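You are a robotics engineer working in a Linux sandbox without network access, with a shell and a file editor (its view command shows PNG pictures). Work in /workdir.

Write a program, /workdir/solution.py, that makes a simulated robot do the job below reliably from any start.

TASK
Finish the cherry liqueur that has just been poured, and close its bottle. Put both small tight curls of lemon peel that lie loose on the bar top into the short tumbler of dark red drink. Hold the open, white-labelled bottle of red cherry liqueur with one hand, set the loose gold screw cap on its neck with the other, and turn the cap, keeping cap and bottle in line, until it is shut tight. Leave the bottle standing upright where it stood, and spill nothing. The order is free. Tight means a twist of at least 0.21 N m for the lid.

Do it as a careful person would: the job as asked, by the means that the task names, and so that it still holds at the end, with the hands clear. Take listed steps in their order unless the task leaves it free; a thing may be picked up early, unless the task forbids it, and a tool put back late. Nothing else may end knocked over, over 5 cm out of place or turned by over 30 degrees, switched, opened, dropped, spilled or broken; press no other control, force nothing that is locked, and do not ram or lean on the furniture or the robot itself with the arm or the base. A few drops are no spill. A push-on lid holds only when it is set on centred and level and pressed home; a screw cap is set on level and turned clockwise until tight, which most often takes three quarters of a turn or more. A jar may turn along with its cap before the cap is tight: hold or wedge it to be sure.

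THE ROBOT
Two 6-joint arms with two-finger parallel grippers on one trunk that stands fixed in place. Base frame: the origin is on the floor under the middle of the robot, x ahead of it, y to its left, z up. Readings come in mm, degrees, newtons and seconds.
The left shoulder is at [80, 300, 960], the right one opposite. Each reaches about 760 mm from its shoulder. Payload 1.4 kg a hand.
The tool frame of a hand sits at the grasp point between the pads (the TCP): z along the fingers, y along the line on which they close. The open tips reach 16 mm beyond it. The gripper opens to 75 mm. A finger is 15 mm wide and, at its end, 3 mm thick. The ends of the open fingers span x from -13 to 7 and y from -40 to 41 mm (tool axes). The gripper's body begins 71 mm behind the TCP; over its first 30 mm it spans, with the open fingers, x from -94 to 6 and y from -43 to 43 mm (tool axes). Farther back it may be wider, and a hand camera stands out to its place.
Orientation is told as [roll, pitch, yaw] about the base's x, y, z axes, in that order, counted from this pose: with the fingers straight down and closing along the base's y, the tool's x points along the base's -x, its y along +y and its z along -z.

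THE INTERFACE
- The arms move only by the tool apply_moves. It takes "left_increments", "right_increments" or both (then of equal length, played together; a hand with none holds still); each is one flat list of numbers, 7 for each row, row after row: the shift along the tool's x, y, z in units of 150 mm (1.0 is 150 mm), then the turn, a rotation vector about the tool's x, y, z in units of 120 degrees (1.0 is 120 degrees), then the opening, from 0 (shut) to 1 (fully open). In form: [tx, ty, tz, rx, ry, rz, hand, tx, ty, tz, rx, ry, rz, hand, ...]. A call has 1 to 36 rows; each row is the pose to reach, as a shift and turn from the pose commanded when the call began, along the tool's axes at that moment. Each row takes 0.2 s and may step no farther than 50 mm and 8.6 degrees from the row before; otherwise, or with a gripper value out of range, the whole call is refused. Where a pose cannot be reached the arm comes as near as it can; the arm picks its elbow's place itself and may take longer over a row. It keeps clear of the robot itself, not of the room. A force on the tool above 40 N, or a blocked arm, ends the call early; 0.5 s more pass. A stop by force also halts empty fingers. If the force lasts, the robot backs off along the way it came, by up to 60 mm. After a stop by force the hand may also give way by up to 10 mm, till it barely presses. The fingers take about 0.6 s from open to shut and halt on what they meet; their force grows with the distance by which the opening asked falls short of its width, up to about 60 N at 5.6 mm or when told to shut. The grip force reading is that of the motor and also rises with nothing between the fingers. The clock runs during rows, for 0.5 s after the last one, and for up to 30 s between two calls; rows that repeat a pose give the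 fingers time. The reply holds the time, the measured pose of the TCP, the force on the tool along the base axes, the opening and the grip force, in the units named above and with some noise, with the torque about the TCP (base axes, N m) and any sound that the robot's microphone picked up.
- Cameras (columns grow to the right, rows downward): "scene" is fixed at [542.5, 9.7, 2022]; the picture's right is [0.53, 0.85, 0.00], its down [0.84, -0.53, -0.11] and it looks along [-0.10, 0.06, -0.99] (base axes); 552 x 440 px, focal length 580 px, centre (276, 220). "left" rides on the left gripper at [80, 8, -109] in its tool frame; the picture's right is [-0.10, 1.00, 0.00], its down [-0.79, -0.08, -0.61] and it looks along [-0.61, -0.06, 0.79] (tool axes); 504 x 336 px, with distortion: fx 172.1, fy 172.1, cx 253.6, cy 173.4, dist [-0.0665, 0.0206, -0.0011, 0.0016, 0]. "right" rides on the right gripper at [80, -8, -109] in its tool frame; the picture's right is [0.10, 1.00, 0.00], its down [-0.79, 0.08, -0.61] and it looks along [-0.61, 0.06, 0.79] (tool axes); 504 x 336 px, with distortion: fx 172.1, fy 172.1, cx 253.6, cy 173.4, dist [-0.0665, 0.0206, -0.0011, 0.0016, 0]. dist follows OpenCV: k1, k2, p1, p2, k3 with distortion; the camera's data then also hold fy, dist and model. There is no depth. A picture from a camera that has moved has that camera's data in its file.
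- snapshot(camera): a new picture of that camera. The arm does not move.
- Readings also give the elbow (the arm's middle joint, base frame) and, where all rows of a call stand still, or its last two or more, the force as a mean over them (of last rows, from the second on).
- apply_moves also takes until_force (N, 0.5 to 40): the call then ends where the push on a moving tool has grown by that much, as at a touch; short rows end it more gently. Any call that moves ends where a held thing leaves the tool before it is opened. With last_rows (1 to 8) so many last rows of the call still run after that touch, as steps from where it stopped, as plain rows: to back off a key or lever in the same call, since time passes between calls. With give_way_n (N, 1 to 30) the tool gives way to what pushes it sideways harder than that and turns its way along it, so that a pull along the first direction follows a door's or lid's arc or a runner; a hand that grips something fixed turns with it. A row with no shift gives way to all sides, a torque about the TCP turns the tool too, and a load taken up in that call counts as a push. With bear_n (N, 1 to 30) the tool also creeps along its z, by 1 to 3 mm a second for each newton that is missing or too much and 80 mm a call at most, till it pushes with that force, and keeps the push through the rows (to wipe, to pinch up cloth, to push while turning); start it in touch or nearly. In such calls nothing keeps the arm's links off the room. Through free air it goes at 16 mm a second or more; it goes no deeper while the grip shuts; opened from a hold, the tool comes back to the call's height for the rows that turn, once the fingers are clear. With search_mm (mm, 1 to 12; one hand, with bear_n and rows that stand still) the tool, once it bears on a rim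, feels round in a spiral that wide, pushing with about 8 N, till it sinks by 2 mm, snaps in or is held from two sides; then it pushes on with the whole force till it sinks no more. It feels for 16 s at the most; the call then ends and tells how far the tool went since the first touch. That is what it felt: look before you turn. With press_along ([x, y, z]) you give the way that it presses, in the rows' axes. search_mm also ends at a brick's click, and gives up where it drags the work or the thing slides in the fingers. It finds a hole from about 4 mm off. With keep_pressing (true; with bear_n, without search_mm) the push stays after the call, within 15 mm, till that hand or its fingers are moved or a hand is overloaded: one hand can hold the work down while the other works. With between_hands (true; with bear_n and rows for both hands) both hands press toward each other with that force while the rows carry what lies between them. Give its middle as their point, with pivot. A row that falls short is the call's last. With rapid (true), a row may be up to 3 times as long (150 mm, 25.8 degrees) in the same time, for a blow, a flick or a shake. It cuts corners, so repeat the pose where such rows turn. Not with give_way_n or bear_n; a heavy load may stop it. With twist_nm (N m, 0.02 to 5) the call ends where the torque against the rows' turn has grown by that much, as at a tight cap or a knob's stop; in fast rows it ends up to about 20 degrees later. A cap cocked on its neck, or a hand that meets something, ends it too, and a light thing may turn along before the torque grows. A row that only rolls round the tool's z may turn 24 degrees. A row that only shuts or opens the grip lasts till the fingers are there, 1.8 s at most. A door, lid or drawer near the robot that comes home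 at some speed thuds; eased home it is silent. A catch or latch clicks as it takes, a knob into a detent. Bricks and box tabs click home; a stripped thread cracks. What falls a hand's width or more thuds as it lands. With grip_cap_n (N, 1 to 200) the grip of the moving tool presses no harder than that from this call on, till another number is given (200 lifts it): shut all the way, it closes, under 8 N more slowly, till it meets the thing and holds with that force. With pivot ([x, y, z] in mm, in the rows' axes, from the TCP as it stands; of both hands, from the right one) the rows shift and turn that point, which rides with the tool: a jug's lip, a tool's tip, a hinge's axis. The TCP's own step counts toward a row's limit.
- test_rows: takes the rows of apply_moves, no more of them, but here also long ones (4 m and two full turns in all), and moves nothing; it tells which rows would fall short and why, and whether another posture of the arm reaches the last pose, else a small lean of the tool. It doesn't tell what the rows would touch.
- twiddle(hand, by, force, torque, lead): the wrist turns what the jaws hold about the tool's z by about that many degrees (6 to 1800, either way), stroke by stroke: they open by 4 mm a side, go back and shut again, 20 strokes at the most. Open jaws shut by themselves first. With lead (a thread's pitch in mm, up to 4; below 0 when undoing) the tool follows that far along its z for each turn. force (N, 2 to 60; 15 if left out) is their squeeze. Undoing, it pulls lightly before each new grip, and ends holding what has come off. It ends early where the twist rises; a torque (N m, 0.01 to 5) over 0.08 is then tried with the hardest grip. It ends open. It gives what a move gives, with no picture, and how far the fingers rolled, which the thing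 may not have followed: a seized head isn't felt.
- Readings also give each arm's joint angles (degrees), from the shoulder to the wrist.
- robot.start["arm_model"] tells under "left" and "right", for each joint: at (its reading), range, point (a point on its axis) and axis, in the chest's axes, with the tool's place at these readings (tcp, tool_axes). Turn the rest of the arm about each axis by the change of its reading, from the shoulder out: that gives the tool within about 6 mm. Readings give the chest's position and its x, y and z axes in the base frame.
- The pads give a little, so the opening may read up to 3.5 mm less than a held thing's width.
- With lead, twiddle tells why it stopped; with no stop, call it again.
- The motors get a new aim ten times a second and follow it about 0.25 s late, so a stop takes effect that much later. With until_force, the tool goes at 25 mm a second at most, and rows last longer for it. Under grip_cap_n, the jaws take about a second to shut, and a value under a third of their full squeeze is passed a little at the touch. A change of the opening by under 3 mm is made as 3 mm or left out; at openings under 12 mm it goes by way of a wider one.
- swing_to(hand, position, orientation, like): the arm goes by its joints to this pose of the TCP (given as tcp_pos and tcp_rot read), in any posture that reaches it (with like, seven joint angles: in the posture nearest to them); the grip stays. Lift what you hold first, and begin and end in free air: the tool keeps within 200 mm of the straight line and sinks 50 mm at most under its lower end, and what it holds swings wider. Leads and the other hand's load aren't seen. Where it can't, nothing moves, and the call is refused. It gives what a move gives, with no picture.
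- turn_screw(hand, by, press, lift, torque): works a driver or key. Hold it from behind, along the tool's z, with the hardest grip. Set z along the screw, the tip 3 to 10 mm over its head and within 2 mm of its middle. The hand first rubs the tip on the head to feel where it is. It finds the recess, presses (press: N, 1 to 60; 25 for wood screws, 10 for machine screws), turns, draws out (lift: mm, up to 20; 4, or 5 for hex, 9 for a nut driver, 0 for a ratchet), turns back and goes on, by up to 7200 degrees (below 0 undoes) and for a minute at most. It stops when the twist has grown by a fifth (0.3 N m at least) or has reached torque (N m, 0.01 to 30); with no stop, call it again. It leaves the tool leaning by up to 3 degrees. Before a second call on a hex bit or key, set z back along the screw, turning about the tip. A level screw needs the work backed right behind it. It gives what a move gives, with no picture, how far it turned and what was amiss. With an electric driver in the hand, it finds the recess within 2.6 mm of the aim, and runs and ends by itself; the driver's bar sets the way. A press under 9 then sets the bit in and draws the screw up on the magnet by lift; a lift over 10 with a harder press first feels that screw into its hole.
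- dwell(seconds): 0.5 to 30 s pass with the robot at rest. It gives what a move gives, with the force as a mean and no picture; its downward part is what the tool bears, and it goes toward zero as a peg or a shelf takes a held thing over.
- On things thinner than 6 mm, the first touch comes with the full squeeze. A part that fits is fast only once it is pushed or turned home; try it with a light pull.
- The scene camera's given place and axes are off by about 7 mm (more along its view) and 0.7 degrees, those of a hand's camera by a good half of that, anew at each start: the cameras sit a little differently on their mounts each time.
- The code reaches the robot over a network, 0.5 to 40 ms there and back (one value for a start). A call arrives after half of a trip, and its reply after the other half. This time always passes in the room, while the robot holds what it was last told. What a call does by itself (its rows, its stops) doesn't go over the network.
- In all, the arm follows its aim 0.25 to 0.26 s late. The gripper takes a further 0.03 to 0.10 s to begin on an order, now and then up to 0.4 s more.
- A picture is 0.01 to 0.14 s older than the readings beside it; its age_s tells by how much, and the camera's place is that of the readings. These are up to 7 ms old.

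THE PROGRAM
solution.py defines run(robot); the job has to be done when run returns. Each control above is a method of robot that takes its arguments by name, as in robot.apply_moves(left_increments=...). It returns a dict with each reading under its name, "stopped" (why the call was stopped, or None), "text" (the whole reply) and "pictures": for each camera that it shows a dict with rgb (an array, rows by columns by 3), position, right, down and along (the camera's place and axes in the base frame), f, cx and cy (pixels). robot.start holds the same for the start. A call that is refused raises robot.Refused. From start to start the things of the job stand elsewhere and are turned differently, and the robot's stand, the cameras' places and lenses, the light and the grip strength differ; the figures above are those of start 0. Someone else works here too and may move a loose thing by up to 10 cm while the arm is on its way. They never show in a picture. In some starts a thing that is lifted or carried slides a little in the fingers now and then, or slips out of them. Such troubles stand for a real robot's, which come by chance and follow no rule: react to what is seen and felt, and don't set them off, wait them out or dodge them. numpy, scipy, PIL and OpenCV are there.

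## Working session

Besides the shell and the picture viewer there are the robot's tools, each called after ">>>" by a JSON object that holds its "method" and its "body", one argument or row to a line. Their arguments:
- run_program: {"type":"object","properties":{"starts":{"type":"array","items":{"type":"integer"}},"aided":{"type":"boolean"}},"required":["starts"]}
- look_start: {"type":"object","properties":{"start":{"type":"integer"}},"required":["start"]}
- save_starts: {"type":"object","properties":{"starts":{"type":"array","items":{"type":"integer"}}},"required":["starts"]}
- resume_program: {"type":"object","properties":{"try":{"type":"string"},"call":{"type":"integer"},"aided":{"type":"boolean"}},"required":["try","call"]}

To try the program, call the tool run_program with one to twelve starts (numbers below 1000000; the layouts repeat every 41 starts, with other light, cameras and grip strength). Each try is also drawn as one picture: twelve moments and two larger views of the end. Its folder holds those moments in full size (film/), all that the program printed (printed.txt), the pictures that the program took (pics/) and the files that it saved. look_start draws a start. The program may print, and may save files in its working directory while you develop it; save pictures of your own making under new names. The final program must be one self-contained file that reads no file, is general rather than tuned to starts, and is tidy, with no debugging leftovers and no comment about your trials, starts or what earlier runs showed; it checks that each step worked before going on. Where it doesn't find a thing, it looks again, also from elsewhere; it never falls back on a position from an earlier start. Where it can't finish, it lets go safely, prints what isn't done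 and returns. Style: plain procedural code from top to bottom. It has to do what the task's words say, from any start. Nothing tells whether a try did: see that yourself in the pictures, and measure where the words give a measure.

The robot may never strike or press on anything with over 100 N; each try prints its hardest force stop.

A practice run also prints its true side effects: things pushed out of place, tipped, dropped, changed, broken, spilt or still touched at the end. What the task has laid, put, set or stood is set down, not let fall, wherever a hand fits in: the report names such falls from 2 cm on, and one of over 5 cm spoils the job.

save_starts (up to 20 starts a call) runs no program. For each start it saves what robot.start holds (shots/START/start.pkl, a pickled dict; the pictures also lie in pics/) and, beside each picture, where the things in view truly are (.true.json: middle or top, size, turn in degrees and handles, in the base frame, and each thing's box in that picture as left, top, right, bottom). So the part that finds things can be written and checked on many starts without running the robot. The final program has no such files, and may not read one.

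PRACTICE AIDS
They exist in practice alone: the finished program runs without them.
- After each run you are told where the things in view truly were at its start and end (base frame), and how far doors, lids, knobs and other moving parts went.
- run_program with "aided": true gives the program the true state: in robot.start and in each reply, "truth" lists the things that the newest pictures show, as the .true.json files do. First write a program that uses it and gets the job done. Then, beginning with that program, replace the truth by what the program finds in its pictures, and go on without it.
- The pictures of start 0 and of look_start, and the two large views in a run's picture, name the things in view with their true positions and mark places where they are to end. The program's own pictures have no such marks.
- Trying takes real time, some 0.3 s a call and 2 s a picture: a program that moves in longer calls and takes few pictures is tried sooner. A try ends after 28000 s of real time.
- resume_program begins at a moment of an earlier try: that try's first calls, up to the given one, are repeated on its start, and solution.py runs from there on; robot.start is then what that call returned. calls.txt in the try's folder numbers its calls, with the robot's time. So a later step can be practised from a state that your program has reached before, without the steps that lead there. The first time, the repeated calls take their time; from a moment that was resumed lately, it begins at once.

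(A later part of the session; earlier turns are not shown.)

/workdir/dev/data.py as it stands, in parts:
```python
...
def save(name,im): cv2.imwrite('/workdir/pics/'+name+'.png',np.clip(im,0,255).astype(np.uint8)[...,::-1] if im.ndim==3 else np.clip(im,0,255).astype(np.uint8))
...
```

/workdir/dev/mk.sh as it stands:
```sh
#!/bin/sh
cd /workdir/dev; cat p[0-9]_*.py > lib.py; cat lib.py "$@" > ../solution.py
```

View /workdir/runs/073_start620/film.png

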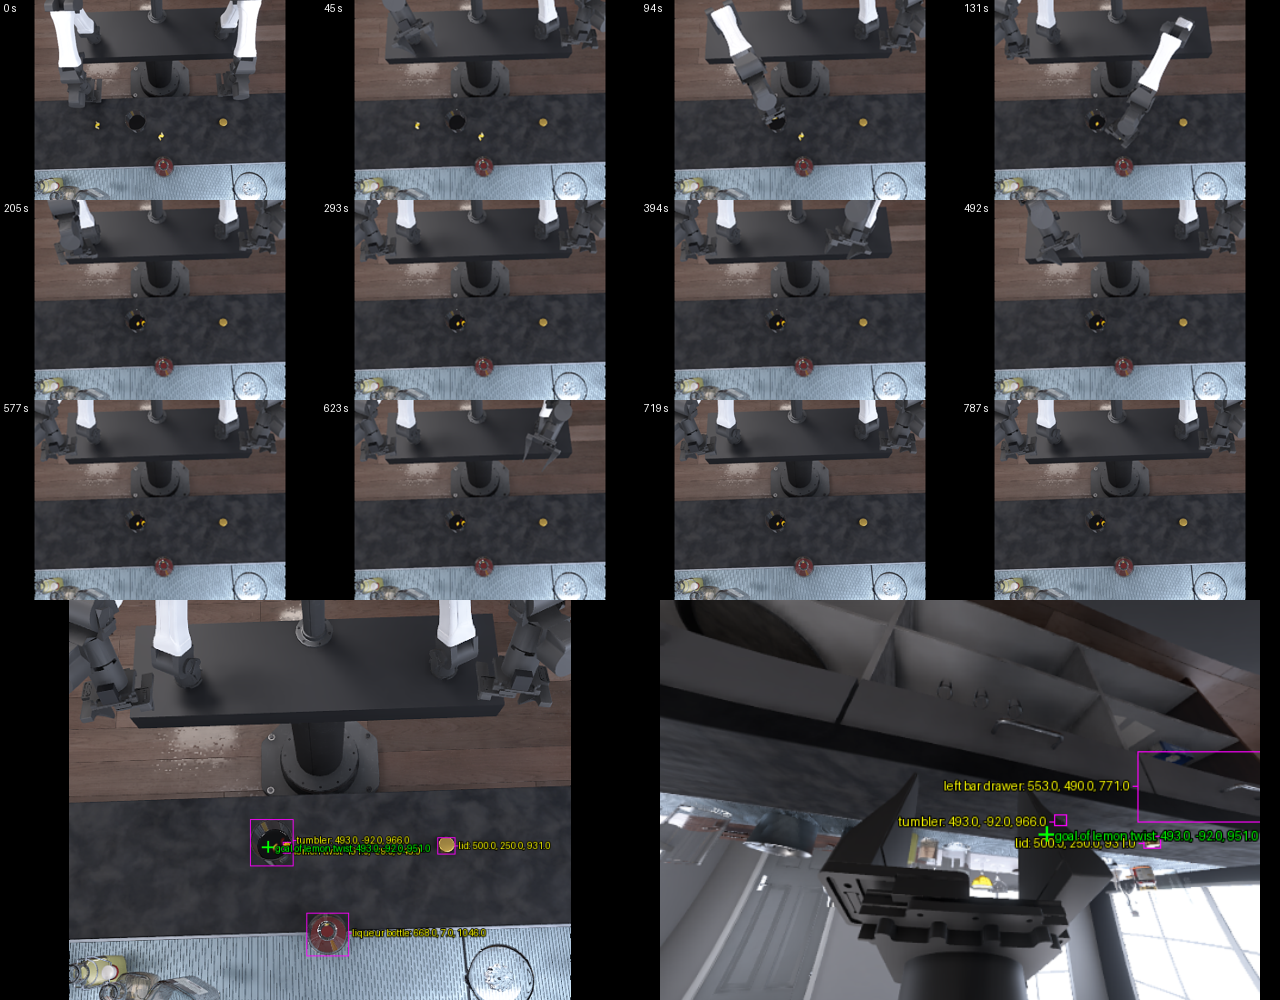

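```bash
cd /workdir; ls runs/073_start620; ls runs/073_start620/pics | head -100 | tr '\n' ' '; echo; sed -n 1,12p runs/073_start620/calls.txt | cut -c1-200; cat dev/p5_*.py
```

```text
calls.txt
film
film.png
pics
printed.txt
solution.py
000_left.json 000_left.png 000_right.json 000_right.png 000_scene.json 000_scene.png 001_scene.json 001_scene.png 013_left.json 013_left.png 016_left.json 016_left.png 018_left.json 018_left.png 021_left.json 021_left.png 023_left.json 023_left.png 026_left.json 026_left.png 030_right.json 030_right.png 032_right.json 032_right.png 035_right.json 035_right.png 037_right.json 037_right.png 040_right.json 040_right.png 042_right.json 042_right.png 045_scene.json 045_scene.png 050_right.json 050_right.png 063_left.json 063_left.png 064_right.json 064_right.png 065_scene.json 065_scene.png 078_left.json 078_left.png 090_left.json 090_left.png 091_right.json 091_right.png 092_scene.json 092_scene.png 109_left.json 109_left.png 112_left.json 112_left.png 114_left.json 114_left.png 116_left.json 116_left.png 119_left.json 119_left.png 121_left.json 121_left.png 124_right.json 124_right.png 127_right.json 127_right.png 129_right.json 129_right.png 131_right.json 131_right.png 133_right.json 133_right.png 136_right.json 136_right.png 138_scene.json 138_scene.png 143_left.json 143_left.png 144_right.json 144_right.png 145_scene.json 145_scene.png 153_left.json 153_left.png 155_left.json 155_left.png 157_left.json 157_left.png 160_left.json 160_left.png 162_left.json 162_left.png 164_left.json 164_left.png 167_right.json 167_right.png 170_right.json 170_right.png 172_right.json 172_right.png 
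1 0.0 s snapshot
2 1.5 s apply_moves
3 2.8 s apply_moves
4 4.2 s apply_moves
5 5.5 s apply_moves
6 8.4 s apply_moves
7 9.2 s apply_moves
8 12.1 s apply_moves
9 12.8 s apply_moves
10 15.8 s apply_moves
11 15.8 s snapshot
12 19.2 s apply_moves


# ------------------------------------------------------------ finding things

def on_plane(view, pixels, height):
    """Where the rays through pixels meet the level at this height over the bar."""
    rays = camera_rays(view, pixels) @ view["axes"]
    return view["place"] + rays * (BAR_Z + height - view["place"][2]) / np.minimum(rays[:, 2:], -1e-3)


def yellow_mask(view):
    """Yellow and golden pixels, with the white glints next to them."""
    red, green, blue = np.moveaxis(cv2.GaussianBlur(view["rgb"], (0, 0), 0.6), -1, 0)
    yellow = np.minimum(red, 1.25 * green) - blue
    mask = (yellow > 0.2 * red + 7) & (green > 0.66 * red)
    mask &= yellow > 0.25 * cv2.dilate(yellow, np.ones((5, 5)))
    ground = cv2.medianBlur(green.astype(np.uint8), 31).astype(np.float32)
    glint = (green > 1.6 * ground + 20) & (yellow > -5) & (cv2.dilate(mask.astype(np.uint8), np.ones((7, 7))) > 0)
    return cv2.morphologyEx((mask | glint).astype(np.uint8), cv2.MORPH_CLOSE, np.ones((3, 3)))


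def yellow_blobs(view):
    """Middle column and row, and size in pixels, of each yellow patch that is wholly in sight."""
    count, labels = cv2.connectedComponents(cv2.dilate(view["yellow"], None))
    hidden = np.pad(~view["seen"][1:-1, 1:-1], 1, constant_values=True)
    blobs = []
    for label in np.setdiff1d(np.arange(1, count), labels[hidden]):
        pixels = np.argwhere((labels == label) & (view["yellow"] > 0))[:, ::-1].astype(np.float32)
        if len(pixels) > 6:
            middle, sides, _ = cv2.minAreaRect(pixels)
            blobs.append([*middle, max(sides) + 1])
    return np.reshape(blobs, (-1, 3))


def nearest_blob(view, place, height):
    """The place on the bar under the view's yellow patch that lies nearest to place."""
    require(len(view["blobs"]), "nothing yellow is in sight")
    spots = at_height(on_plane(view, view["blobs"][:, :2], height), 0)
    return spots[length(spots - place).argmin()]


def in_sight(view, points):
    return sample(view["seen"].astype(np.float32), project(view, points)) > 0.9


def behind_bottle(view, places, margin):
    """Whether the bottle stands within margin of the line from the camera to each of places."""
    line = at_height(places, 12)[..., None, :]
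    line = line + np.linspace(0, 1, 30)[:, None] ** 1.5 * (view["place"] - line)
    return thing_distance("bottle", world["things"]["bottle"], line).min(-1) < margin


def in_glass(view, pixel):
    """Whether a pixel shows the bottle or the drink, once their places are known."""
    if "tumbler" not in world["things"]:
        return False
    afloat = length((on_plane(view, pixel, DRINK_HEIGHT)[0] - world["things"]["tumbler"])[:2]) < 40
    return afloat or behind_bottle(view, on_plane(view, pixel, 12)[0], 0)


def yellow_things(views, tolerance=9.0):
    """Places of the small yellow things on the dark strip, each with the views that show it."""
    origins, rays, owners = [], [], []
    for index, view in enumerate(views):
        for blob in view["blobs"]:
            offset = on_plane(view, blob[:2], 9)[0] - view["place"]
            size = blob[2] * (offset @ view["axes"][2]) / view["lens"][0, 0]
            on_strip = -15 < depth_on_bar(view["place"] + offset) < STRIP_DEPTH + 30
            if on_strip and 11 < size < 62 and not in_glass(view, blob[:2]):
                origins.append(view["place"])
                rays.append(offset)
                owners.append(index)
    origins, rays, owners = np.reshape(origins, (-1, 3)), np.reshape(rays, (-1, 3)), np.array(owners)
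    found = []
    while len(rays):
        ranges = length(rays)
        across = (np.eye(3) - rays[:, :, None] * rays[:, None] / ranges[:, None, None] ** 2)
        across = across / np.minimum(tolerance * (0.7 + ranges / 1000), 1.5 * tolerance)[:, None, None]

        def support(place):
            return length(np.einsum("nij,nj->ni", across, place - origins)) < 1

        place = max(origins + rays, key=lambda guess: support(guess).sum())
        for _ in range(3):
            near = support(place)
            misses = np.einsum("nij,nj->ni", across[near], origins[near] - place)
            place = place + np.append(np.linalg.lstsq(across[near, :, :2].reshape(-1, 2), misses.ravel())[0], 0)
        found.append((place, np.unique(owners[near])))
        origins, rays, owners = origins[~near], rays[~near], owners[~near]
    return found


def ring(view, places, radius, height, angles):
    """Points round each of places, at angles from the side that faces the camera."""
    facing = heading(view["place"] - places)
    return at_height(places, height)[..., None, :] + radius * direction(facing[..., None] + np.asarray(angles))


def cap_likeness(place, views):
    """How much of a cap's outline the yellow thing at place fills; a curl fills about half."""
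    shares = []
    for view in views:
        points = np.vstack([ring(view, place, 13, 21, np.arange(0, 360, 30)),
                            ring(view, place, 14, 9, np.arange(-75, 76, 25))])
        shares.append(np.nanmean(np.append(values_at(view, view["yellow"].astype(np.float32), points), 0)))
    return np.median(shares)


def cap_on_neck(views, bottle):
    """Whether most views show gold at the top of the bottle."""
    shares = []
    for view in views:
        points = np.vstack([ring(view, bottle, 15, height, np.arange(-60, 61, 20)) for height in (241, 247, 253)])
        if in_sight(view, points).all():
            shares.append(values_at(view, view["yellow"].astype(np.float32), points).mean())
    return bool(shares) and np.median(shares) > 0.3


def peel_afloat(views, tumbler):
    """Whether a view shows yellow on the drink."""
    points = around(at_height(tumbler, DRINK_HEIGHT + 2), 3, 7)
    shares = [values_at(view, view["yellow"].astype(np.float32), points).mean() for view in views
              if in_sight(view, points).all() and not behind_bottle(view, tumbler, 35)]
    return max(shares, default=0) > 0.1


def fit_curl(views, place):
    """Heading of the axis of the curl near place, and its middle as the first view shows it.

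    A wound ribbon is drawn over the yellow patch, turned and rolled in every way.
    """
    along, across = grid(np.linspace(-1, 1, 25), (-1, 0, 1))
    angles, rolls = grid(range(0, 180, 5), range(0, 360, 30))
    winding = np.radians(rolls[:, None] + 5 - 260 * along)
    ribbons = np.stack(np.broadcast_arrays(12.5 * along + 3.3 * across * (1 - 0.4 * along ** 2),
                                           7 * np.sin(winding), CURL_RADIUS + 7 * np.cos(winding)), -1)
    ribbons = ribbons @ np.swapaxes(turn(2, angles), 1, 2)
    middles, misfits = [], []
    for view in views:
        spot = nearest_blob(view, place, CURL_RADIUS)
        middle = project(view, spot + CURL_RADIUS * UP)
        drawn = np.nan_to_num(project(view, spot + ribbons) - middle)
        patch = np.argwhere(view["yellow"])[:, ::-1] - middle
        patch = patch[length(patch) < 1.2 * length(drawn).max()]
        shifts = (patch.max(0) + patch.min(0) - drawn.max(1) - drawn.min(1)) / 2
        drawn += shifts[:, None]
        uncovered = [cdist(ribbon, patch[::1 + len(patch) // 150]).min(0).mean() for ribbon in drawn]
        astray = sample(cv2.distanceTransform(1 - view["yellow"], cv2.DIST_L2, 3), middle + drawn)
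        misfits.append(uncovered + 4 * np.nan_to_num(astray).mean(1))
        middles.append(middle + shifts)
    best = np.argmin(np.sum(misfits, 0) * np.where(rolls == 0, 1, 1.2))
    return angles[best], at_height(on_plane(views[0], middles[0][best], CURL_RADIUS)[0], 0)


def fit_cap(view, place):
    """Where the cap's outline best fits the yellow patch near place."""
    spots = around(nearest_blob(view, place, CAP_HEIGHT / 2), 0.5, 14)
    yellow = cv2.GaussianBlur(view["yellow"].astype(np.float32), (0, 0), 1.0)

    def share(margin):
        top = ring(view, spots, CAP_RADIUS + margin, CAP_HEIGHT + 0.7 * margin, np.arange(90, 271, 15))
        foot = ring(view, spots, CAP_RADIUS + margin, -0.7 * margin, np.arange(-90, 91, 15))
        return np.nan_to_num(values_at(view, yellow, np.concatenate([top, foot], 1))).mean(1)

    return spots[(share(-1) - share(1)).argmax()]


def band_score(name, view, places):
    """How well the view shows the bottle's red foot or the tumbler's dark drink at places; NaN if hidden."""
    if name == "bottle":
        image, radius, height, under = view["redness"], 35.0, 9, (44, 0)
    else:
        image, radius, height, under = view["darkness"], 34.0, 20, (40, 5)
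    arc = np.arange(-60, 61, 20)
    inside = values_at(view, image, ring(view, places, radius - 1, height, arc))
    flanks = values_at(view, image, ring(view, places, radius - 3, height, (-70, 70)))
    ahead = values_at(view, image, ring(view, places, *under, arc))
    beside = values_at(view, image, ring(view, places, radius + 7, height, (-80, 80)))
    front = np.clip((inside - ahead) / 0.25, -1, 1).mean(-1)
    sides = np.clip((flanks - beside) / 0.25, -1, 1)
    score = (front + np.minimum(front, sides.min(-1)) + 0.5 * np.minimum(front, sides.max(-1))) / 2.5
    if name == "bottle":
        return score
    strip = values_at(view, image, strip_places(30, STRIP_DEPTH - 15))
    darker = np.median(inside, -1) - np.median(np.append(strip[np.isfinite(strip)], 0))
    return np.where(behind_bottle(view, places, 12), np.nan, np.minimum(score, 0.5 + darker / 0.3))


def outline_strengths(name, view, places):
    """Strength of the picture's edges along the outline of the thing at places; NaN where hidden."""
    def side(profile, heights, angle):
        return np.concatenate([ring(view, places, np.interp(h, *profile.T), h, [angle]) for h in heights], -2)

    if name == "bottle":
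        steps = [side(BOTTLE_PROFILE, np.linspace(5, 110, 12), angle) for angle in (-83, 83)]
        steps.append(ring(view, places, 35, 3, np.arange(-75, 76, 15)))
        ridges = []
    else:
        steps = [ring(view, places, 33, DRINK_HEIGHT, np.arange(0, 360, 20)),
                 ring(view, places, 33, 14.5, np.arange(-60, 61, 15))]
        ridges = [side(TUMBLER_PROFILE, np.linspace(30, 88, 8), angle) for angle in (-83, 83)]
        ridges.append(ring(view, places, 38.5, TUMBLER_HEIGHT, np.arange(0, 360, 15)))
    strengths = []
    for index, line in enumerate(steps + ridges):
        pixels = project(view, line)
        along = np.gradient(pixels, axis=-2)
        normal = 1.2 * along[..., ::-1] * [1, -1] / (length(along)[..., None] + 1e-6)
        before, on, after = (sample(view["tones"], pixels + k * normal) for k in (-1, 0, 1))
        contrast = length(after - before) if index < len(steps) else length(2 * on - before - after)
        strengths.append(np.minimum(contrast / 0.5, 1))
    return np.concatenate(strengths, -1)


def around(place, step, count):
    """A square of places about place."""
    return place + step * np.column_stack(grid(range(-count, count + 1), range(-count, count + 1), [0]))


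def glass_evidence(name, views, place):
    """How much the views speak for the bottle or tumbler being at place; under 0, against it."""
    evidence = 0.0
    for view in views:
        spots = around(place, 2, 3)
        strengths, band = outline_strengths(name, view, spots), band_score(name, view, spots)
        seen = np.isfinite(strengths).mean()
        if seen > 0.4 and np.isfinite(band).all():
            scores = 2 * np.nansum(strengths, -1) / np.isfinite(strengths).sum(-1) + np.clip(band, 0, 1)
            evidence += seen * (scores.max() - GLASS_SCORE[name])
    return evidence


def find_glass(name, views, places):
    """The likeliest place of the bottle or tumbler, searched from places."""
    def band(spots):
        scores = np.array([band_score(name, view, spots) for view in views])
        return np.nansum(np.maximum(scores, -0.1), 0) / np.maximum(np.isfinite(scores).sum(0), 0.4 * len(views))

    def fit(spots):
        outlines = np.nan_to_num([outline_strengths(name, view, spots) for view in views], nan=0.15)
        return band(spots) + 2 * outlines.mean((0, 2)) - unlikely(spots)

    def unlikely(spots):
        return 0.01 * np.clip(depth_on_bar(spots) - STRIP_DEPTH - 10, 0, 30)

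    spots = places[np.argsort(unlikely(places) - band(places))[:60]]
    for step in (1.5, 0.4):
        spots = around(spots[fit(spots).argmax()], step, 5)
    return spots[fit(spots).argmax()]


def strip_places(step=7.0, deepest=STRIP_DEPTH + 55):
    normal = direction(world["bar_heading"])
    depth, across = grid(np.arange(25, deepest, step), np.arange(-650, 750, step))
    return BAR_Z * UP + (world["bar_edge"] + depth)[:, None] * normal + across[:, None] * np.cross(UP, normal)


def prepare(view):
    """Add to a view what the searches look at."""
    view["seen"] = unhidden(view)
    view["edges"] = straight_edges(view)
    view["yellow"] = yellow_mask(view)
    view["blobs"] = yellow_blobs(view)
    rgb = np.where(view["seen"][..., None], view["rgb"], np.nan).astype(np.float32)
    view["tones"] = np.log(rgb + 12)
    view["darkness"] = -view["tones"].mean(-1)
    red, green, blue = np.moveaxis(view["tones"], -1, 0)
    view["redness"] = red - green - np.maximum(green - blue, 0)
```

```bash
cd /workdir; cat dev/dbg.py; cat dev/d.sh; python3 -c "
from PIL import Image
import glob
d='runs/073_start620/pics/'
ims=[Image.open(d+n).convert('RGB') for n in ('143_left.png','144_right.png','145_scene.png','138_scene.png')]
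W=Image.new('RGB',(1104,776))
W.paste(ims[0],(0,0));W.paste(ims[1],(552,0));W.paste(ims[2],(0,336));W.paste(ims[3],(552,336));W.save('pics/a.png')"
```

```text
# ======== DEBUG
import pickle, time
np.set_printoptions(suppress=True, precision=1, linewidth=220)
NAMES = {'liqueur bottle': 'bottle', 'tumbler': 'tumbler', 'lid': 'cap', 'lemon twist': 'curl'}
LOG = []; CALLS = [0]; LAST = {}; DETAIL = open('detail.txt', 'w')
def say(*a): print(f"[{CALLS[0]} {world['reply']['clock']:.0f}]", *a, file=DETAIL, flush=True)
plain_print = print
SAID = set()
def print(*a, **k):
    if 'file' in k or str(a) not in SAID: plain_print(*a, **k)
    SAID.add(str(a))
    if 'file' not in k: say(*a)
def truths(r):
    T = {}
    for x in r.get('truth', []):
        if x['name'] in NAMES: T.setdefault(NAMES[x['name']], []).append(np.array(x['centre'] + [x['yaw'], x['tilt']]))
    return T
def truth_now(camera='scene'): return truths(world['robot'].snapshot(camera=camera))
class Counting:
    def __init__(s, robot): s.robot = robot; s.start = robot.start; s.Refused = robot.Refused; s.last = None
    def apply_moves(s, **k): CALLS[0] += 1; return s.robot.apply_moves(**k)
    def dwell(s, **k): CALLS[0] += 1; return s.robot.dwell(**k)
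    def snapshot(s, **k):
        CALLS[0] += 1; s.last = s.robot.snapshot(**k)
        for n, L in truths(s.last).items():
            for t in L:
                old = LAST.setdefault(n, [])
                if not old or min(length((t - o)[:3]) + 0.5 * abs(t[4] - o[4]) for o in old) > 5:
                    say('   TRUTH', n, t); old.append(t)
        return s.last
def keep(view, **k):
    v = {a: b for a, b in view.items() if a in ('camera', 'lens', 'distortion', 'place', 'axes', 'arms', 'openings', 'mount')}
    v['rgb'] = view['rgb'].astype(np.uint8)
    v['state'] = pickle.dumps((arms, {a: b for a, b in world.items() if a not in ('robot', 'reply')}))
    v.update(k, call=CALLS[0])
    with open('log.pkl', 'ab') as f: pickle.dump(v, f)
plain_view = take_view
def take_view(camera):
    import sys
    if sys._getframe(1).f_code.co_name == 'look_closely': world['tag'] = 'near'
    v = plain_view(camera); v['truth'] = truths(world['robot'].last); keep(v, tag=world.get('tag', ''), truth=v['truth']); return v
def tagged(f, tag):
    def g(*a, **k):
        world['tag'] = tag(*a); say(world['tag'])
        try: return f(*a, **k)
        finally: world['tag'] = ''
    return g
survey = tagged(survey, lambda *a: 'survey'); confirm = tagged(confirm, lambda n, w: 'confirm ' + n)
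note = tagged(lambda hand, tag: take_view(hand), lambda h, t: t)
def nearest(name, p):
    T = LAST.get(name.split()[0], [])
    return (p - min(T[-9:], key=lambda t: length((t[:3] - p)[:2]))[:3])[:2] if T and p is not None else p
plain_locate = locate
def locate(name, view, *a):
    old = world['things'][name]
    try: return plain_locate(name, view, *a)
    finally: say('  locate', name, view['camera'], 'err', nearest(name, world['things'][name]), 'old', nearest(name, old), 'axis', world['curl_axes'].get(name))
plain_stroke = stroke
def stroke(plan, name):
    old = world['things'][name]; plain_stroke(plan, name)
    say('  stroke', plan['hand'], 'skew %.0f' % ((world['curl_axes'][name] - plan['yaw']) % 180 - 90), 'from', old[:2], 'to', world['things'][name][:2], 'depth %.0f' % depth_on_bar(world['things'][name]))
plain_reach = reach
def reach(plan):
    plain_reach(plan); world['plan'] = plan
plain_find = find_things
def find_things(views):
    plain_find(views); say('  found', {n: nearest(n, p).round().tolist() for n, p in world['things'].items()}, 'capped', world['capped'])
plain_evidence = glass_evidence
def glass_evidence(name, views, place):
    if len(views) <= 3: say('  evidence', name, ['%.2f' % plain_evidence(name, [v], place) for v in views])
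    return plain_evidence(name, views, place)
plain_grasp = grasp
def grasp(hand, name, **k):
    try: plain_grasp(hand, name, **k)
    finally: say('  grasp', name, hand, 'w', width(hand), 'F', world['reply'][hand + '_gripper_force'], 'tcp', true_pose(hand)[0], *(['rel %.0f pitch %d' % ((world['curl_axes'][name] - heading(true_pose(hand)[1][:, 1])) % 180, world['plan']['pitch'])] if name in world['curl_axes'] else []))
plain_follow = follow
def follow(hand, path, step=40.0, **options):
    r = plain_follow(hand, path, step, **options)
    if r: say('  STOP', hand, r[:70], 'F', world['reply'][hand + '_force'], 'q', read_joints(hand))
    return r
plain_settle = settle; plain_shake = shake; ERRS = []
def shake(hand, joints):
    r = plain_shake(hand, joints); ERRS.append((joints, true_joints(hand))); return r
def settle(hand, joints, *a):
    ERRS.clear(); r = plain_settle(hand, joints, *a); g = tool_pose(hand, joints)[0]
    say('    settle', hand, 'q', joints.round(), *[tool_pose(hand, q)[0] - g for _, q in ERRS])
    with open('settle.pkl', 'ab') as f: pickle.dump((hand, joints, list(ERRS)), f)
    return r
plain_seat = seat_cap
def seat_cap(hand, neck, *a):
    note(hand, 'hover'); c = CALLS[0]; n = plain_seat(hand, neck, *a); say('  seated', CALLS[0] - c, 'calls, shift', n - neck, 'height', cap_middle(hand)[2] - 920); note(hand, 'seated'); return n
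plain_seek = seek_neck
def seek_neck(hand, neck, *a):
    c = CALLS[0]; ok = plain_seek(hand, neck, *a); say('  seek', ok, CALLS[0] - c, 'height', cap_height(hand)); return ok
plain_twist = twist_between
def twist_between(hand):
    r = world['reply']; say('    turn', 'yaw %.0f' % true_yaw(hand), 'M %.2f %.2f' % (r[hand + '_moment'][2], r[OTHER[hand] + '_moment'][2]), width(hand), cap_middle(hand)); return plain_twist(hand)
plain_drag = drag
def drag(hand, name):
    ok = plain_drag(hand, name); say('  drag', ok, world['things'].get(name), world['curl_axes'][name]); return ok
plain_run = run
def run(robot): plain_run(Counting(robot))
def resume(robot, run, call):
    f = open(f'/workdir/runs/{run}/log.pkl', 'rb')
    while True:
        v = pickle.load(f)
        if v['call'] == call: break
    a, w = pickle.loads(v['state']); arms.update(a); world.update(w, robot=Counting(robot)); CALLS[0] = call; world['reply'] = world['robot'].dwell(seconds=0.5)
grep -v -E "turn|settle|survey$|near [a-z]|confirm|held [cb]|released|in tumbler|TRUTH cap .* 1012" ../runs/$1/detail.txt | cut -c1-${2:-170}
```

View /workdir/pics/a.png

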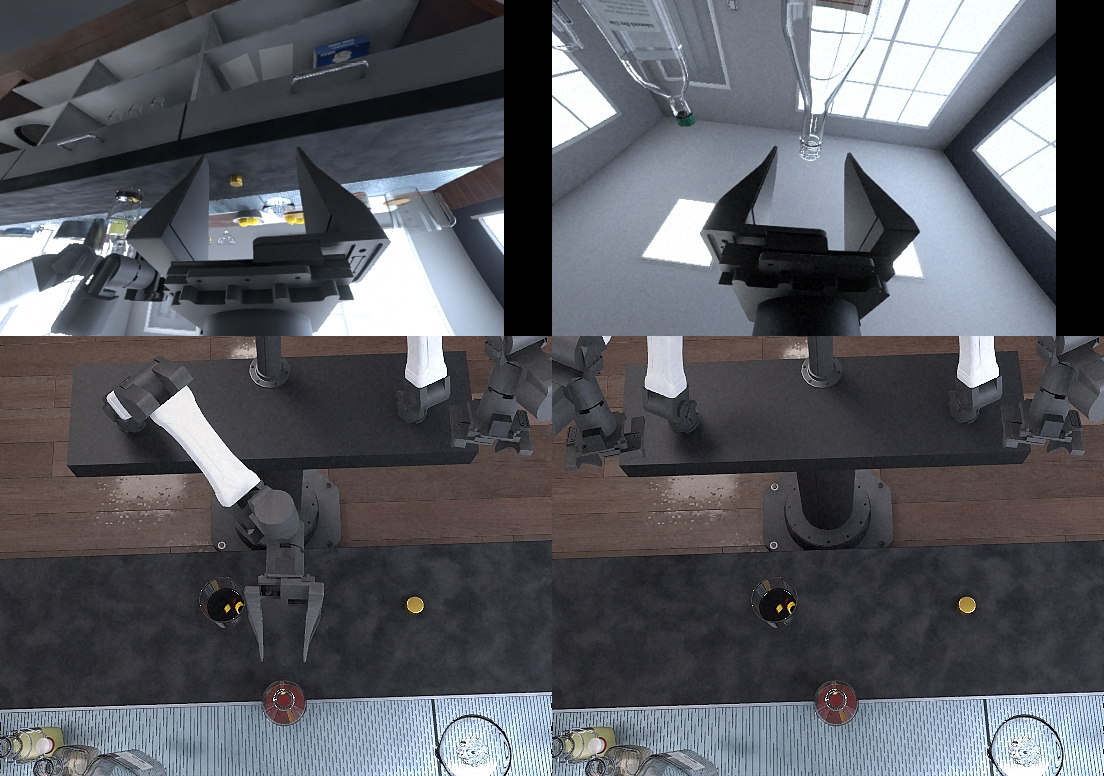

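```bash
cd /workdir/dev; mkdir -p v073; cp p[0-9]_*.py v073/; sh mk.sh dbg.py
```

```text
(no output)
```

>>> {"method": "run_program", "body": {
  "starts": [620,621,622],
  "aided": true
}}

```text
start 620: the program ran to its end; ended at 954 s after 487 calls; force stops 0; side effects: none; picture: runs/074_start620/film.png
truly, at the start (base frame, mm): lemon twist middle [493.0, -255.0, 928.0], turned -5.0 degrees; tumbler middle [493.0, -92.0, 966.0], turned -132.0 degrees; lemon twist middle [546.0, 1.0, 928.0], turned -39.0 degrees; liqueur bottle middle [668.0, 7.0, 1046.0], turned 86.0 degrees; lid middle [500.0, 250.0, 931.0], turned 90.0 degrees; middle bar drawer middle [553.0, -200.0, 771.0], slid to 0.0 (shut 0.0, open 320.0); left bar drawer middle [553.0, 490.0, 771.0], slid to 0.0 (shut 0.0, open 320.0); lemon juice bottle middle [720.0, -406.0, 1014.0], turned 100.0 degrees; lemon juice bottle stopper middle [721.0, -370.0, 1029.0], turned to -157.3 degrees (shut 0.0, open 180.0)
truly, at the end (base frame, mm): tumbler middle [493.0, -92.0, 966.0], turned -132.0 degrees; liqueur bottle middle [663.0, 8.0, 1046.0], turned 93.0 degrees; lid middle [500.0, 250.0, 931.0], turned 90.0 degrees; left bar drawer middle [553.0, 490.0, 771.0], slid to 0.0 (shut 0.0, open 320.0)
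truly, parts that move: middle bar drawer slides from 0 (shut) to 320 (open) mm: 0 at the start, 0 to 0 on the way, 0 at the end; left bar drawer slides from 0 (shut) to 320 (open) mm: 0 at the start, 0 to 0 on the way, 0 at the end; lemon juice bottle stopper turns from 0 (shut) to 180 (open) degrees: -157.3 at the start, -157.3 to -157.3 on the way, -157.3 at the end; lemon juice bottle lever turns from 0 (shut) to 135 (open) degrees: 24.3 at the start, 24.3 to 24.3 on the way, 24.3 at the end; lemon juice bottle bail turns from 0 (shut) to 170 (open) degrees: 168.1 at the start, 168.1 to 168.1 on the way, 168.1 at the end; honey syrup bottle lever turns from 0 (shut) to 135 (open) degrees: 25 at the start, 25 to 25 on the way, 25 at the end; honey syrup bottle bail turns from 0 (shut) to 170 (open) degrees: 160.2 at the start, 160.2 to 160.2 on the way, 160.2 at the end; honey syrup bottle stopper turns from 0 (shut) to 180 (open) degrees: -63.8 at the start, -63.8 to -63.8 on the way, -63.8 at the end
Trouble: the bottle is no longer where it was
Trouble: the bottle slipped in the fingers
Not done: the cap is not on tight

start 621: the program ran to its end; ended at 756 s after 337 calls; force stops 0; side effects: none; picture: runs/074_start621/film.png
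truly, at the start (base frame, mm): lemon twist middle [660.0, -199.0, 928.0], turned 117.0 degrees; tumbler middle [527.0, -108.0, 966.0], turned -19.0 degrees; lemon twist middle [603.0, 60.0, 928.0], turned -57.0 degrees; liqueur bottle middle [533.0, 129.0, 1046.0], turned 54.0 degrees; lid middle [600.0, 300.0, 931.0], turned 90.0 degrees; middle bar drawer middle [653.0, -150.0, 771.0], slid to 0.0 (shut 0.0, open 320.0); left bar drawer middle [653.0, 540.0, 771.0], slid to 0.0 (shut 0.0, open 320.0); lemon juice bottle middle [820.0, -356.0, 1014.0], turned 100.0 degrees; lemon juice bottle stopper middle [821.0, -320.0, 1029.0], turned to -157.3 degrees (shut 0.0, open 180.0)
truly, at the end (base frame, mm): tumbler middle [520.0, -108.0, 966.0], turned -11.0 degrees; liqueur bottle middle [533.0, 130.0, 1046.0], turned 55.0 degrees; lid middle [533.0, 130.0, 1165.0], turned 168.0 degrees
truly, parts that move: middle bar drawer slides from 0 (shut) to 320 (open) mm: 0 at the start, 0 to 0 on the way, 0 at the end; left bar drawer slides from 0 (shut) to 320 (open) mm: 0 at the start, 0 to 0 on the way, 0 at the end; lemon juice bottle stopper turns from 0 (shut) to 180 (open) degrees: -157.3 at the start, -157.3 to -157.3 on the way, -157.3 at the end; lemon juice bottle bail turns from 0 (shut) to 170 (open) degrees: 168.1 at the start, 168.1 to 168.1 on the way, 168.1 at the end; lemon juice bottle lever turns from 0 (shut) to 135 (open) degrees: 24.3 at the start, 24.3 to 24.3 on the way, 24.3 at the end; honey syrup bottle lever turns from 0 (shut) to 135 (open) degrees: 25 at the start, 25 to 25 on the way, 25 at the end; honey syrup bottle bail turns from 0 (shut) to 170 (open) degrees: 160.2 at the start, 160.2 to 160.2 on the way, 160.2 at the end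; honey syrup bottle stopper turns from 0 (shut) to 180 (open) degrees: -63.8 at the start, -63.8 to -63.8 on the way, -63.8 at the end
Done.

start 622: the program ran to its end; ended at 556 s after 285 calls; force stops 0; side effects: none; picture: runs/074_start622/film.png
truly, at the start (base frame, mm): lemon twist middle [548.0, -127.0, 928.0], turned 32.0 degrees; tumbler middle [700.0, -89.0, 966.0], turned 99.0 degrees; lemon twist middle [516.0, -28.0, 928.0], turned 48.0 degrees; liqueur bottle middle [577.0, 19.0, 1046.0], turned 158.0 degrees; lid middle [600.0, 250.0, 931.0], turned 90.0 degrees; middle bar drawer middle [653.0, -200.0, 771.0], slid to 0.0 (shut 0.0, open 320.0); left bar drawer middle [653.0, 490.0, 771.0], slid to 0.0 (shut 0.0, open 320.0); lemon juice bottle middle [820.0, -406.0, 1014.0], turned 100.0 degrees
truly, at the end (base frame, mm): tumbler middle [700.0, -89.0, 966.0], turned 99.0 degrees; liqueur bottle middle [576.0, 22.0, 1046.0], turned 146.0 degrees; lid middle [576.0, 22.0, 1165.0], turned 151.0 degrees; left bar drawer middle [653.0, 490.0, 771.0], slid to 0.0 (shut 0.0, open 320.0)
truly, parts that move: middle bar drawer slides from 0 (shut) to 320 (open) mm: 0 at the start, 0 to 0 on the way, 0 at the end; left bar drawer slides from 0 (shut) to 320 (open) mm: 0 at the start, 0 to 0 on the way, 0 at the end; empty swing-top bottle lever turns from 0 (shut) to 135 (open) degrees: -0 at the start, -0 to -0 on the way, -0 at the end; empty swing-top bottle stopper turns from 0 (shut) to 180 (open) degrees: 0 at the start, 0 to 0 on the way, 0 at the end; empty swing-top bottle bail turns from 0 (shut) to 170 (open) degrees: -0 at the start, -0 to -0 on the way, -0 at the end; lemon juice bottle lever turns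 from 0 (shut) to 135 (open) degrees: 24.3 at the start, 24.3 to 24.3 on the way, 24.3 at the end; lemon juice bottle bail turns from 0 (shut) to 170 (open) degrees: 168.1 at the start, 168.1 to 168.1 on the way, 168.1 at the end; lemon juice bottle stopper turns from 0 (shut) to 180 (open) degrees: -157.3 at the start, -157.3 to -157.3 on the way, -157.3 at the end
Done.
```

```bash
cd /workdir/dev; sh d.sh 074_start620 | head -90
```

```text
[1 0]    TRUTH curl [ 493. -255.  928.   -5.  166.]
[1 0]    TRUTH curl [546.   1. 928. -39. 166.]
[1 0]    TRUTH tumbler [ 493.  -92.  966. -132.    0.]
[1 0]    TRUTH bottle [ 668.    7. 1046.   86.    0.]
[1 0]    TRUTH cap [500. 250. 931.  90.   0.]
[36 59]   found {'bottle': [-0.0, -0.0], 'tumbler': [-2.0, -0.0], 'cap': [2.0, 0.0], 'curl 1': [2.0, -1.0], 'curl 2': [-2.0, 1.0]} capped False
[40 70]   locate curl 2 right err [ 0.1 -0.3] old [-1.7  0.9] axis 175.0
[46 89]   grasp curl 2 right w 15.0 F 5.8 tcp [ 491.4 -255.1  935.6] rel 97 pitch 25
[49 95]    TRUTH curl [ 491.  -94. 1062.   26.  170.]
[51 95]   evidence tumbler ['1.02', '0.00', '0.17']
[62 124]    TRUTH curl [496. -90. 940.  27. 172.]
[62 124]   locate curl 1 left err [-0.8 -2.6] old [ 1.5 -0.7] axis 140.0
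[67 139]   grasp curl 1 left w 15.1 F 6.5 tcp [541.    1.  935.9] rel 87 pitch 40
[70 145]    TRUTH curl [ 495.  -92. 1065.  -42.  159.]
[72 145]   evidence tumbler ['0.00', '0.00', '0.48']
[85 175]    TRUTH curl [501. -74. 940. -16. 124.]
[110 219]   found {'bottle': [2.0, 1.0], 'tumbler': [0.0, -0.0], 'cap': [2.0, 1.0]} capped False
[116 232]   evidence bottle ['0.00', '0.00', '-0.49']
[116 232] Trouble: the bottle is no longer where it was
[147 289]   found {'bottle': [-3.0, 1.0], 'tumbler': [-4.0, 1.0], 'cap': [2.0, 1.0]} capped False
[153 300]   evidence bottle ['0.00', '0.00', '-0.51']
[153 300] Trouble: the bottle is no longer where it was
[184 357]   found {'bottle': [-1.0, 0.0], 'tumbler': [-1.0, 0.0], 'cap': [2.0, 0.0]} capped False
[190 369]   evidence bottle ['0.00', '0.00', '-0.46']
[190 369] Trouble: the bottle is no longer where it was
[221 428]   found {'bottle': [0.0, -0.0], 'tumbler': [-0.0, -0.0], 'cap': [2.0, 0.0]} capped False
[227 439]   evidence bottle ['0.00', '0.00', '-0.38']
[227 439] Trouble: the bottle is no longer where it was
[258 498]   found {'bottle': [-3.0, 1.0], 'tumbler': [-2.0, 0.0], 'cap': [1.0, -1.0]} capped False
[264 511]   evidence bottle ['0.00', '0.00', '-0.49']
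[264 511] Trouble: the bottle is no longer where it was
[296 572]   found {'bottle': [2.0, 0.0], 'tumbler': [0.0, -1.0], 'cap': [2.0, 0.0]} capped False
[302 584]   evidence bottle ['0.00', '0.00', '-0.27']
[304 587]   evidence bottle ['1.33']
[309 600]   grasp bottle right w 25.9 F 50.1 tcp [ 666.6    5.9 1109. ]
[310 603]   STOP right stopped in row 14 (right hand): the held thing left the tool; the comm F [1.2, 0.7, -0.9] q [ 35.3  34.8  86.7 -64.8 110.9  -9.5]
[310 603] Trouble: the bottle slipped in the fingers
[318 618]    TRUTH bottle [ 652.   16. 1046.   87.    0.]
[343 662]   found {'bottle': [-1.0, 1.0], 'tumbler': [-5.0, 0.0], 'cap': [1.0, -0.0]} capped False
[349 673]   evidence bottle ['0.00', '0.00', '-0.24']
[351 676]   evidence bottle ['1.01']
[357 692]   grasp bottle left w 26.6 F 50.4 tcp [ 648.2   18.8 1108.4]
[367 717]    TRUTH bottle [ 628.   14. 1046.   96.    0.]
[392 762]   found {'bottle': [1.0, 1.0], 'tumbler': [-2.0, 1.0], 'cap': [1.0, 0.0]} capped False
[398 772]   evidence bottle ['0.00', '0.00', '-0.07']
[400 775]   evidence bottle ['1.07']
[406 790]   grasp bottle left w 26.8 F 50.4 tcp [ 626.6   15.3 1107.9]
[416 816]    TRUTH bottle [ 538.   33. 1046.   96.    0.]
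[441 860]   found {'bottle': [2.0, -0.0], 'tumbler': [-2.0, -0.0], 'cap': [3.0, 0.0]} capped False
[447 871]   evidence bottle ['0.00', '0.00', '0.48']
[452 884]   grasp bottle left w 26.1 F 50.1 tcp [ 535.5   31.7 1108.7]
[462 912]    TRUTH bottle [ 663.    8. 1046.   93.    0.]
[487 954]   found {'bottle': [0.0, -0.0], 'tumbler': [-4.0, 2.0], 'cap': [2.0, 0.0]} capped False
[487 954] Not done: the cap is not on tight
```

```bash
cd /workdir/dev; sh d.sh 074_start621 | head -60; cat p3_*.py
```

```text
[1 0]    TRUTH curl [ 660. -199.  928.  117.  166.]
[1 0]    TRUTH curl [603.  60. 928. -57. 166.]
[1 0]    TRUTH tumbler [ 527. -108.  966.  -19.    0.]
[1 0]    TRUTH bottle [ 533.  129. 1046.   54.    0.]
[1 0]    TRUTH cap [600. 300. 931.  90.   0.]
[36 57]   found {'bottle': [1.0, 1.0], 'tumbler': [-4.0, -1.0], 'cap': [2.0, 2.0], 'curl 1': [3.0, 2.0], 'curl 2': [-1.0, 1.0]} capped False
[40 69]   locate curl 2 right err [-4.5  0.2] old [-1.   0.7] axis 115.0
[46 86]   grasp curl 2 right w 22.7 F 4.9 tcp [ 650.5 -198.3  934.5] rel 22 pitch 45
[49 95]   drag True [ 625.8 -203.6  920. ] 175.0
[53 104]    TRUTH curl [ 630. -199.  928.  172.  176.]
[53 104]   locate curl 2 right err [-2.5  0.1] old [-4.2 -4.6] axis 175.0
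[57 114]   grasp curl 2 right w 15.0 F 6.7 tcp [ 623.2 -197.7  935.1] rel 94 pitch 40
[60 120]    TRUTH curl [ 526. -110. 1059. -157.  171.]
[62 120]   evidence tumbler ['1.23', '0.00', '0.00']
[73 149]    TRUTH curl [ 521. -108.  940. -156.  179.]
[73 149]   locate curl 1 right err [-1.9  1.7] old [2.6 1.7] axis 120.0
[78 164]   stroke right skew -23 from [601.1  61.7] to [587.1  42.9] depth 110
[82 169]    TRUTH curl [ 521. -107.  940. -156.  168.]
[82 169]    TRUTH curl [604.  53. 928. -47. 176.]
[82 169]   locate curl 1 right err [-0.4 -1.6] old [-16.9 -10.1] axis 135.0
[88 189]   stroke right skew -7 from [603.6  51.4] to [588.1  31.3] depth 111
[93 201]    TRUTH curl [ 509. -107.  940. -156.  118.]
[93 201]    TRUTH curl [594.  42. 928. -51. 169.]
[93 201]   locate curl 1 right err [-0.4  0. ] old [ -5.9 -10.7] axis 135.0
[101 231]   stroke right skew -7 from [593.6  42. ] to [579.2  23.5] depth 102
[106 244]    TRUTH curl [ 512.  -99.  940. -179.   73.]
[106 244]   locate curl 1 right err [0. 1.] old [-14.8 -18.5] axis 135.0
[113 270]   stroke right skew -7 from [594.  43.] to [579.6  24.5] depth 103
[118 282]    TRUTH curl [ 510. -105.  940.  178.   79.]
[118 282]    TRUTH curl [595.  42. 928. -43. 178.]
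[118 282]   locate curl 1 right err [-0.4  0.3] old [-14.4 -17.5] axis 140.0
[124 305]   stroke right skew -2 from [593.6  42.3] to [579.2  23.7] depth 102
[129 318]    TRUTH curl [ 509. -101.  940. -180.   41.]
[129 318]    TRUTH tumbler [ 522. -109.  966.  -14.    0.]
[129 318]   locate curl 1 right err [-0.9  0.5] old [-14.8 -18.3] axis 140.0
[136 344]   stroke right skew -2 from [593.1  42.5] to [578.7  24. ] depth 102
[141 356]    TRUTH curl [ 506. -107.  940.  174.   73.]
[141 356]   locate curl 1 right err [-1.2  0.2] old [-15.3 -18. ] axis 145.0
[145 366]   locate curl 1 right err [ 3.1 -0.2] old [-1.2  0.2] axis 145.0
[151 384]   grasp curl 1 right w 22.6 F 7.5 tcp [593.9  38.9 936.6] rel 29 pitch 45
[151 384]   drag False None 145.0
[154 390]    TRUTH curl [ 522. -110. 1064.  -39.  170.]
[156 390]   evidence tumbler ['1.03', '0.00', '0.00']
[168 416]    TRUTH curl [ 532. -124.  940.   86.   19.]
[193 457]   found {'bottle': [3.0, 1.0], 'tumbler': [-4.0, 2.0], 'cap': [2.0, 2.0]} capped False
[197 466]   locate cap left err [-0.6 -1.1] old [2.  2.5] axis None
[203 483]   grasp cap left w 30.7 F 26.5 tcp [595.  299.1 935.5]
[214 510]    TRUTH cap [534. 308. 931.  95.   0.]
[216 510]   evidence bottle ['0.00', '0.00', '0.93']
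[220 519]   grasp bottle right w 26.2 F 59.1 tcp [ 535.5  125.9 1108.7]
[223 523]   locate cap left err [ 0.7 -0.1] old [-1.5  1.1] axis None
[228 537]   grasp cap left w 30.6 F 29.1 tcp [533.6 306.9 931.6]
[234 556] hover
[235 556]    TRUTH cap [ 532.  129. 1196.   79.    1.]
[242 583]   seek True 7 height 248.85219994722388
[242 583]   seated 7 calls, shift [-0.2  0.4  0. ] height 248.85219994722388
[242 583] seated
[243 583]    TRUTH cap [ 532.  129. 1169.   79.    0.]
[248 594]   grasp cap left w 30.1 F 59.2 tcp [ 534.2  130.9 1168. ]
[259 614]   grasp cap left w 30.1 F 58.8 tcp [ 534.6  131.4 1168.7]


# ------------------------------------------------------------------ planning

def grid(*ranges):
    """All combinations of the ranges' values, one flat array for each range."""
    return [values.ravel().astype(float) for values in np.meshgrid(*ranges, indexing="ij")]


def span(a, b):
    """Roughly how far the arm sweeps between two sets of joint angles."""
    return length((a - b) * [8, 7, 5, 3, 3, 1.5])


def choose(hand, paths, costs, opening, least, ample, **options):
    """Index and total cost of the best of paths (n, poses, 6), or (None, inf).

    A path must keep least clear of everything; each mm short of ample adds 1 to its cost.
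    Paths that end near a pose where something went wrong cost more.
    """
    costs = costs + sum(10 * (span(paths[:, -1], pose) < 100) for pose in arms[hand]["setbacks"])
    usable = np.flatnonzero(in_range(hand, paths).all(-1))
    usable = usable[np.argsort(costs[usable], kind="stable")]
    best, lowest = None, np.inf
    size = max(1, 200 // paths.shape[1])
    for first in range(0, len(usable), size):
        part = usable[first:first + size]
        if costs[part[0]] >= lowest:
            break
        gaps = clearance(hand, paths[part], opening, **options).min(-1)
        totals = np.where(gaps >= least, costs[part] + np.maximum(ample - gaps, 0), np.inf)
        if totals.min() < lowest:
            best, lowest = part[totals.argmin()], totals.min()
    return best, lowest


def route(hand, goal):
    """Joint path from the arm's pose to goal through free air, or None.

    Trees of free moves grow from both ends till they meet. A load stays over the bar if it can.
    """
    start, opening, loaded = aimed_joints(hand), arms[hand]["opening"], arms[hand]["load"] is not None
    ends = clearance(hand, np.array([start, goal]), opening)
    brink = min(25, *(depth_on_bar(tool_pose(hand, np.array([start, goal]))[0]) - 3))
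    random = np.random.default_rng(0)

    def advance(a, b):
        line = np.linspace(a, b, 3 + int(span(a, b) / 14))
        need = np.minimum(ends[0] - 2 + 0.12 * span(line, start), ends[1] - 2 + 0.12 * span(line, goal))
        free = clearance(hand, line, opening) >= np.minimum(need, margin)
        free &= (depth_on_bar(tool_pose(hand, line)[0]) >= brink) | (not over_bar)
        return line[:np.argmin(np.append(free, False))], free.all()

    def shortened(path):
        ahead = next(k for k in range(len(path) - 1, 0, -1) if k == 1 or advance(path[0], path[k])[1])
        return [path[ahead], *(shortened(path[ahead:]) if ahead < len(path) - 1 else [])]

    for margin, over_bar, count in ((25, loaded, 100), (12, loaded, 400), (12, False, 600)):
        if advance(start, goal)[1]:
            return [goal]
        trees = [[start]], [[goal]]
        for draw in range(count):
            spread = random.uniform(0.1, 0.6 + draw / 150) * np.array([25, 30, 30, 30, 35, 15])
            target = start + random.uniform() * (goal - start) + spread * random.normal(size=6)
            target = np.clip(target, JOINT_LOW + 6, JOINT_HIGH - 6)
            for tree in trees[::(-1) ** draw]:
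                branch = min(tree, key=lambda path: span(path[-1], target))
                line, met = advance(branch[-1], target)
                if len(line) < 3:
                    break
                target = line[-1 if met else 2 * len(line) // 3]
                tree.append([*branch, line[len(line) // 3], target])
            else:
                if met:
                    return shortened(trees[0][-1] + trees[1][-1][-2::-1])
    return None


def travel(hand, goal):
    """Go to goal through free air and come to rest. Tells whether the arm got there."""
    path = route(hand, goal)
    if path is None:
        return False
    return follow(hand, [*np.repeat(path, 2, axis=0), *[goal] * 6]) is None


def front_pose(hand, inward, height, yaw, pitch, roll, depth=0.0):
    """Joints for a pose in front of the bar, as like the one asked for as there is room for.

    inward, yaw and roll count toward the robot's middle, from the arm's base and the bar's normal.
    """
    normal, side = direction(world["bar_heading"]), -SIDE[hand]
    back, shift, rise, tilt = grid(np.arange(0, 420, 20), (-60, 0, 60), (-80, -40, 0, 40), (0, 12, 24))
    places = (at_height(arm_base(hand), height + rise)
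              + (depth - back - depth_on_bar(arm_base(hand)))[:, None] * normal
              + (side * (inward + shift))[:, None] * np.cross(UP, normal))
    poses = solve_joints(hand, places, aim(world["bar_heading"] + side * yaw, pitch + tilt, side * roll))
    costs = 0.1 * back + 0.15 * np.abs(shift) + 0.2 * np.abs(rise) + 0.6 * tilt
    best, _ = choose(hand, poses[:, None], costs, arms[hand]["opening"], 20, 40)
    return None if best is None else poses[best]


def park(hand):
    goal = front_pose(hand, -60, 130, 10, 25, 0, depth=-150)
    return goal is not None and travel(hand, goal)


def leave_start(hand):
    """Draw the hand back from the bar and raise it above the bar's top."""
    place = tool_pose(hand, aimed_joints(hand))[0]
    points, radii = arm_spheres(hand, aimed_joints(hand), FULL_OPENING)
    back = np.clip((depth_on_bar(points) + radii).max() + 20, 0, max(place[0] - 228, 0))
    place = place - back * direction(world["bar_heading"])
    for goal in (place, np.maximum(place, [-np.inf, -np.inf, BAR_Z + 50])):
        path = straight(hand, goal)
        if len(path):
            follow(hand, path, step=25)
```

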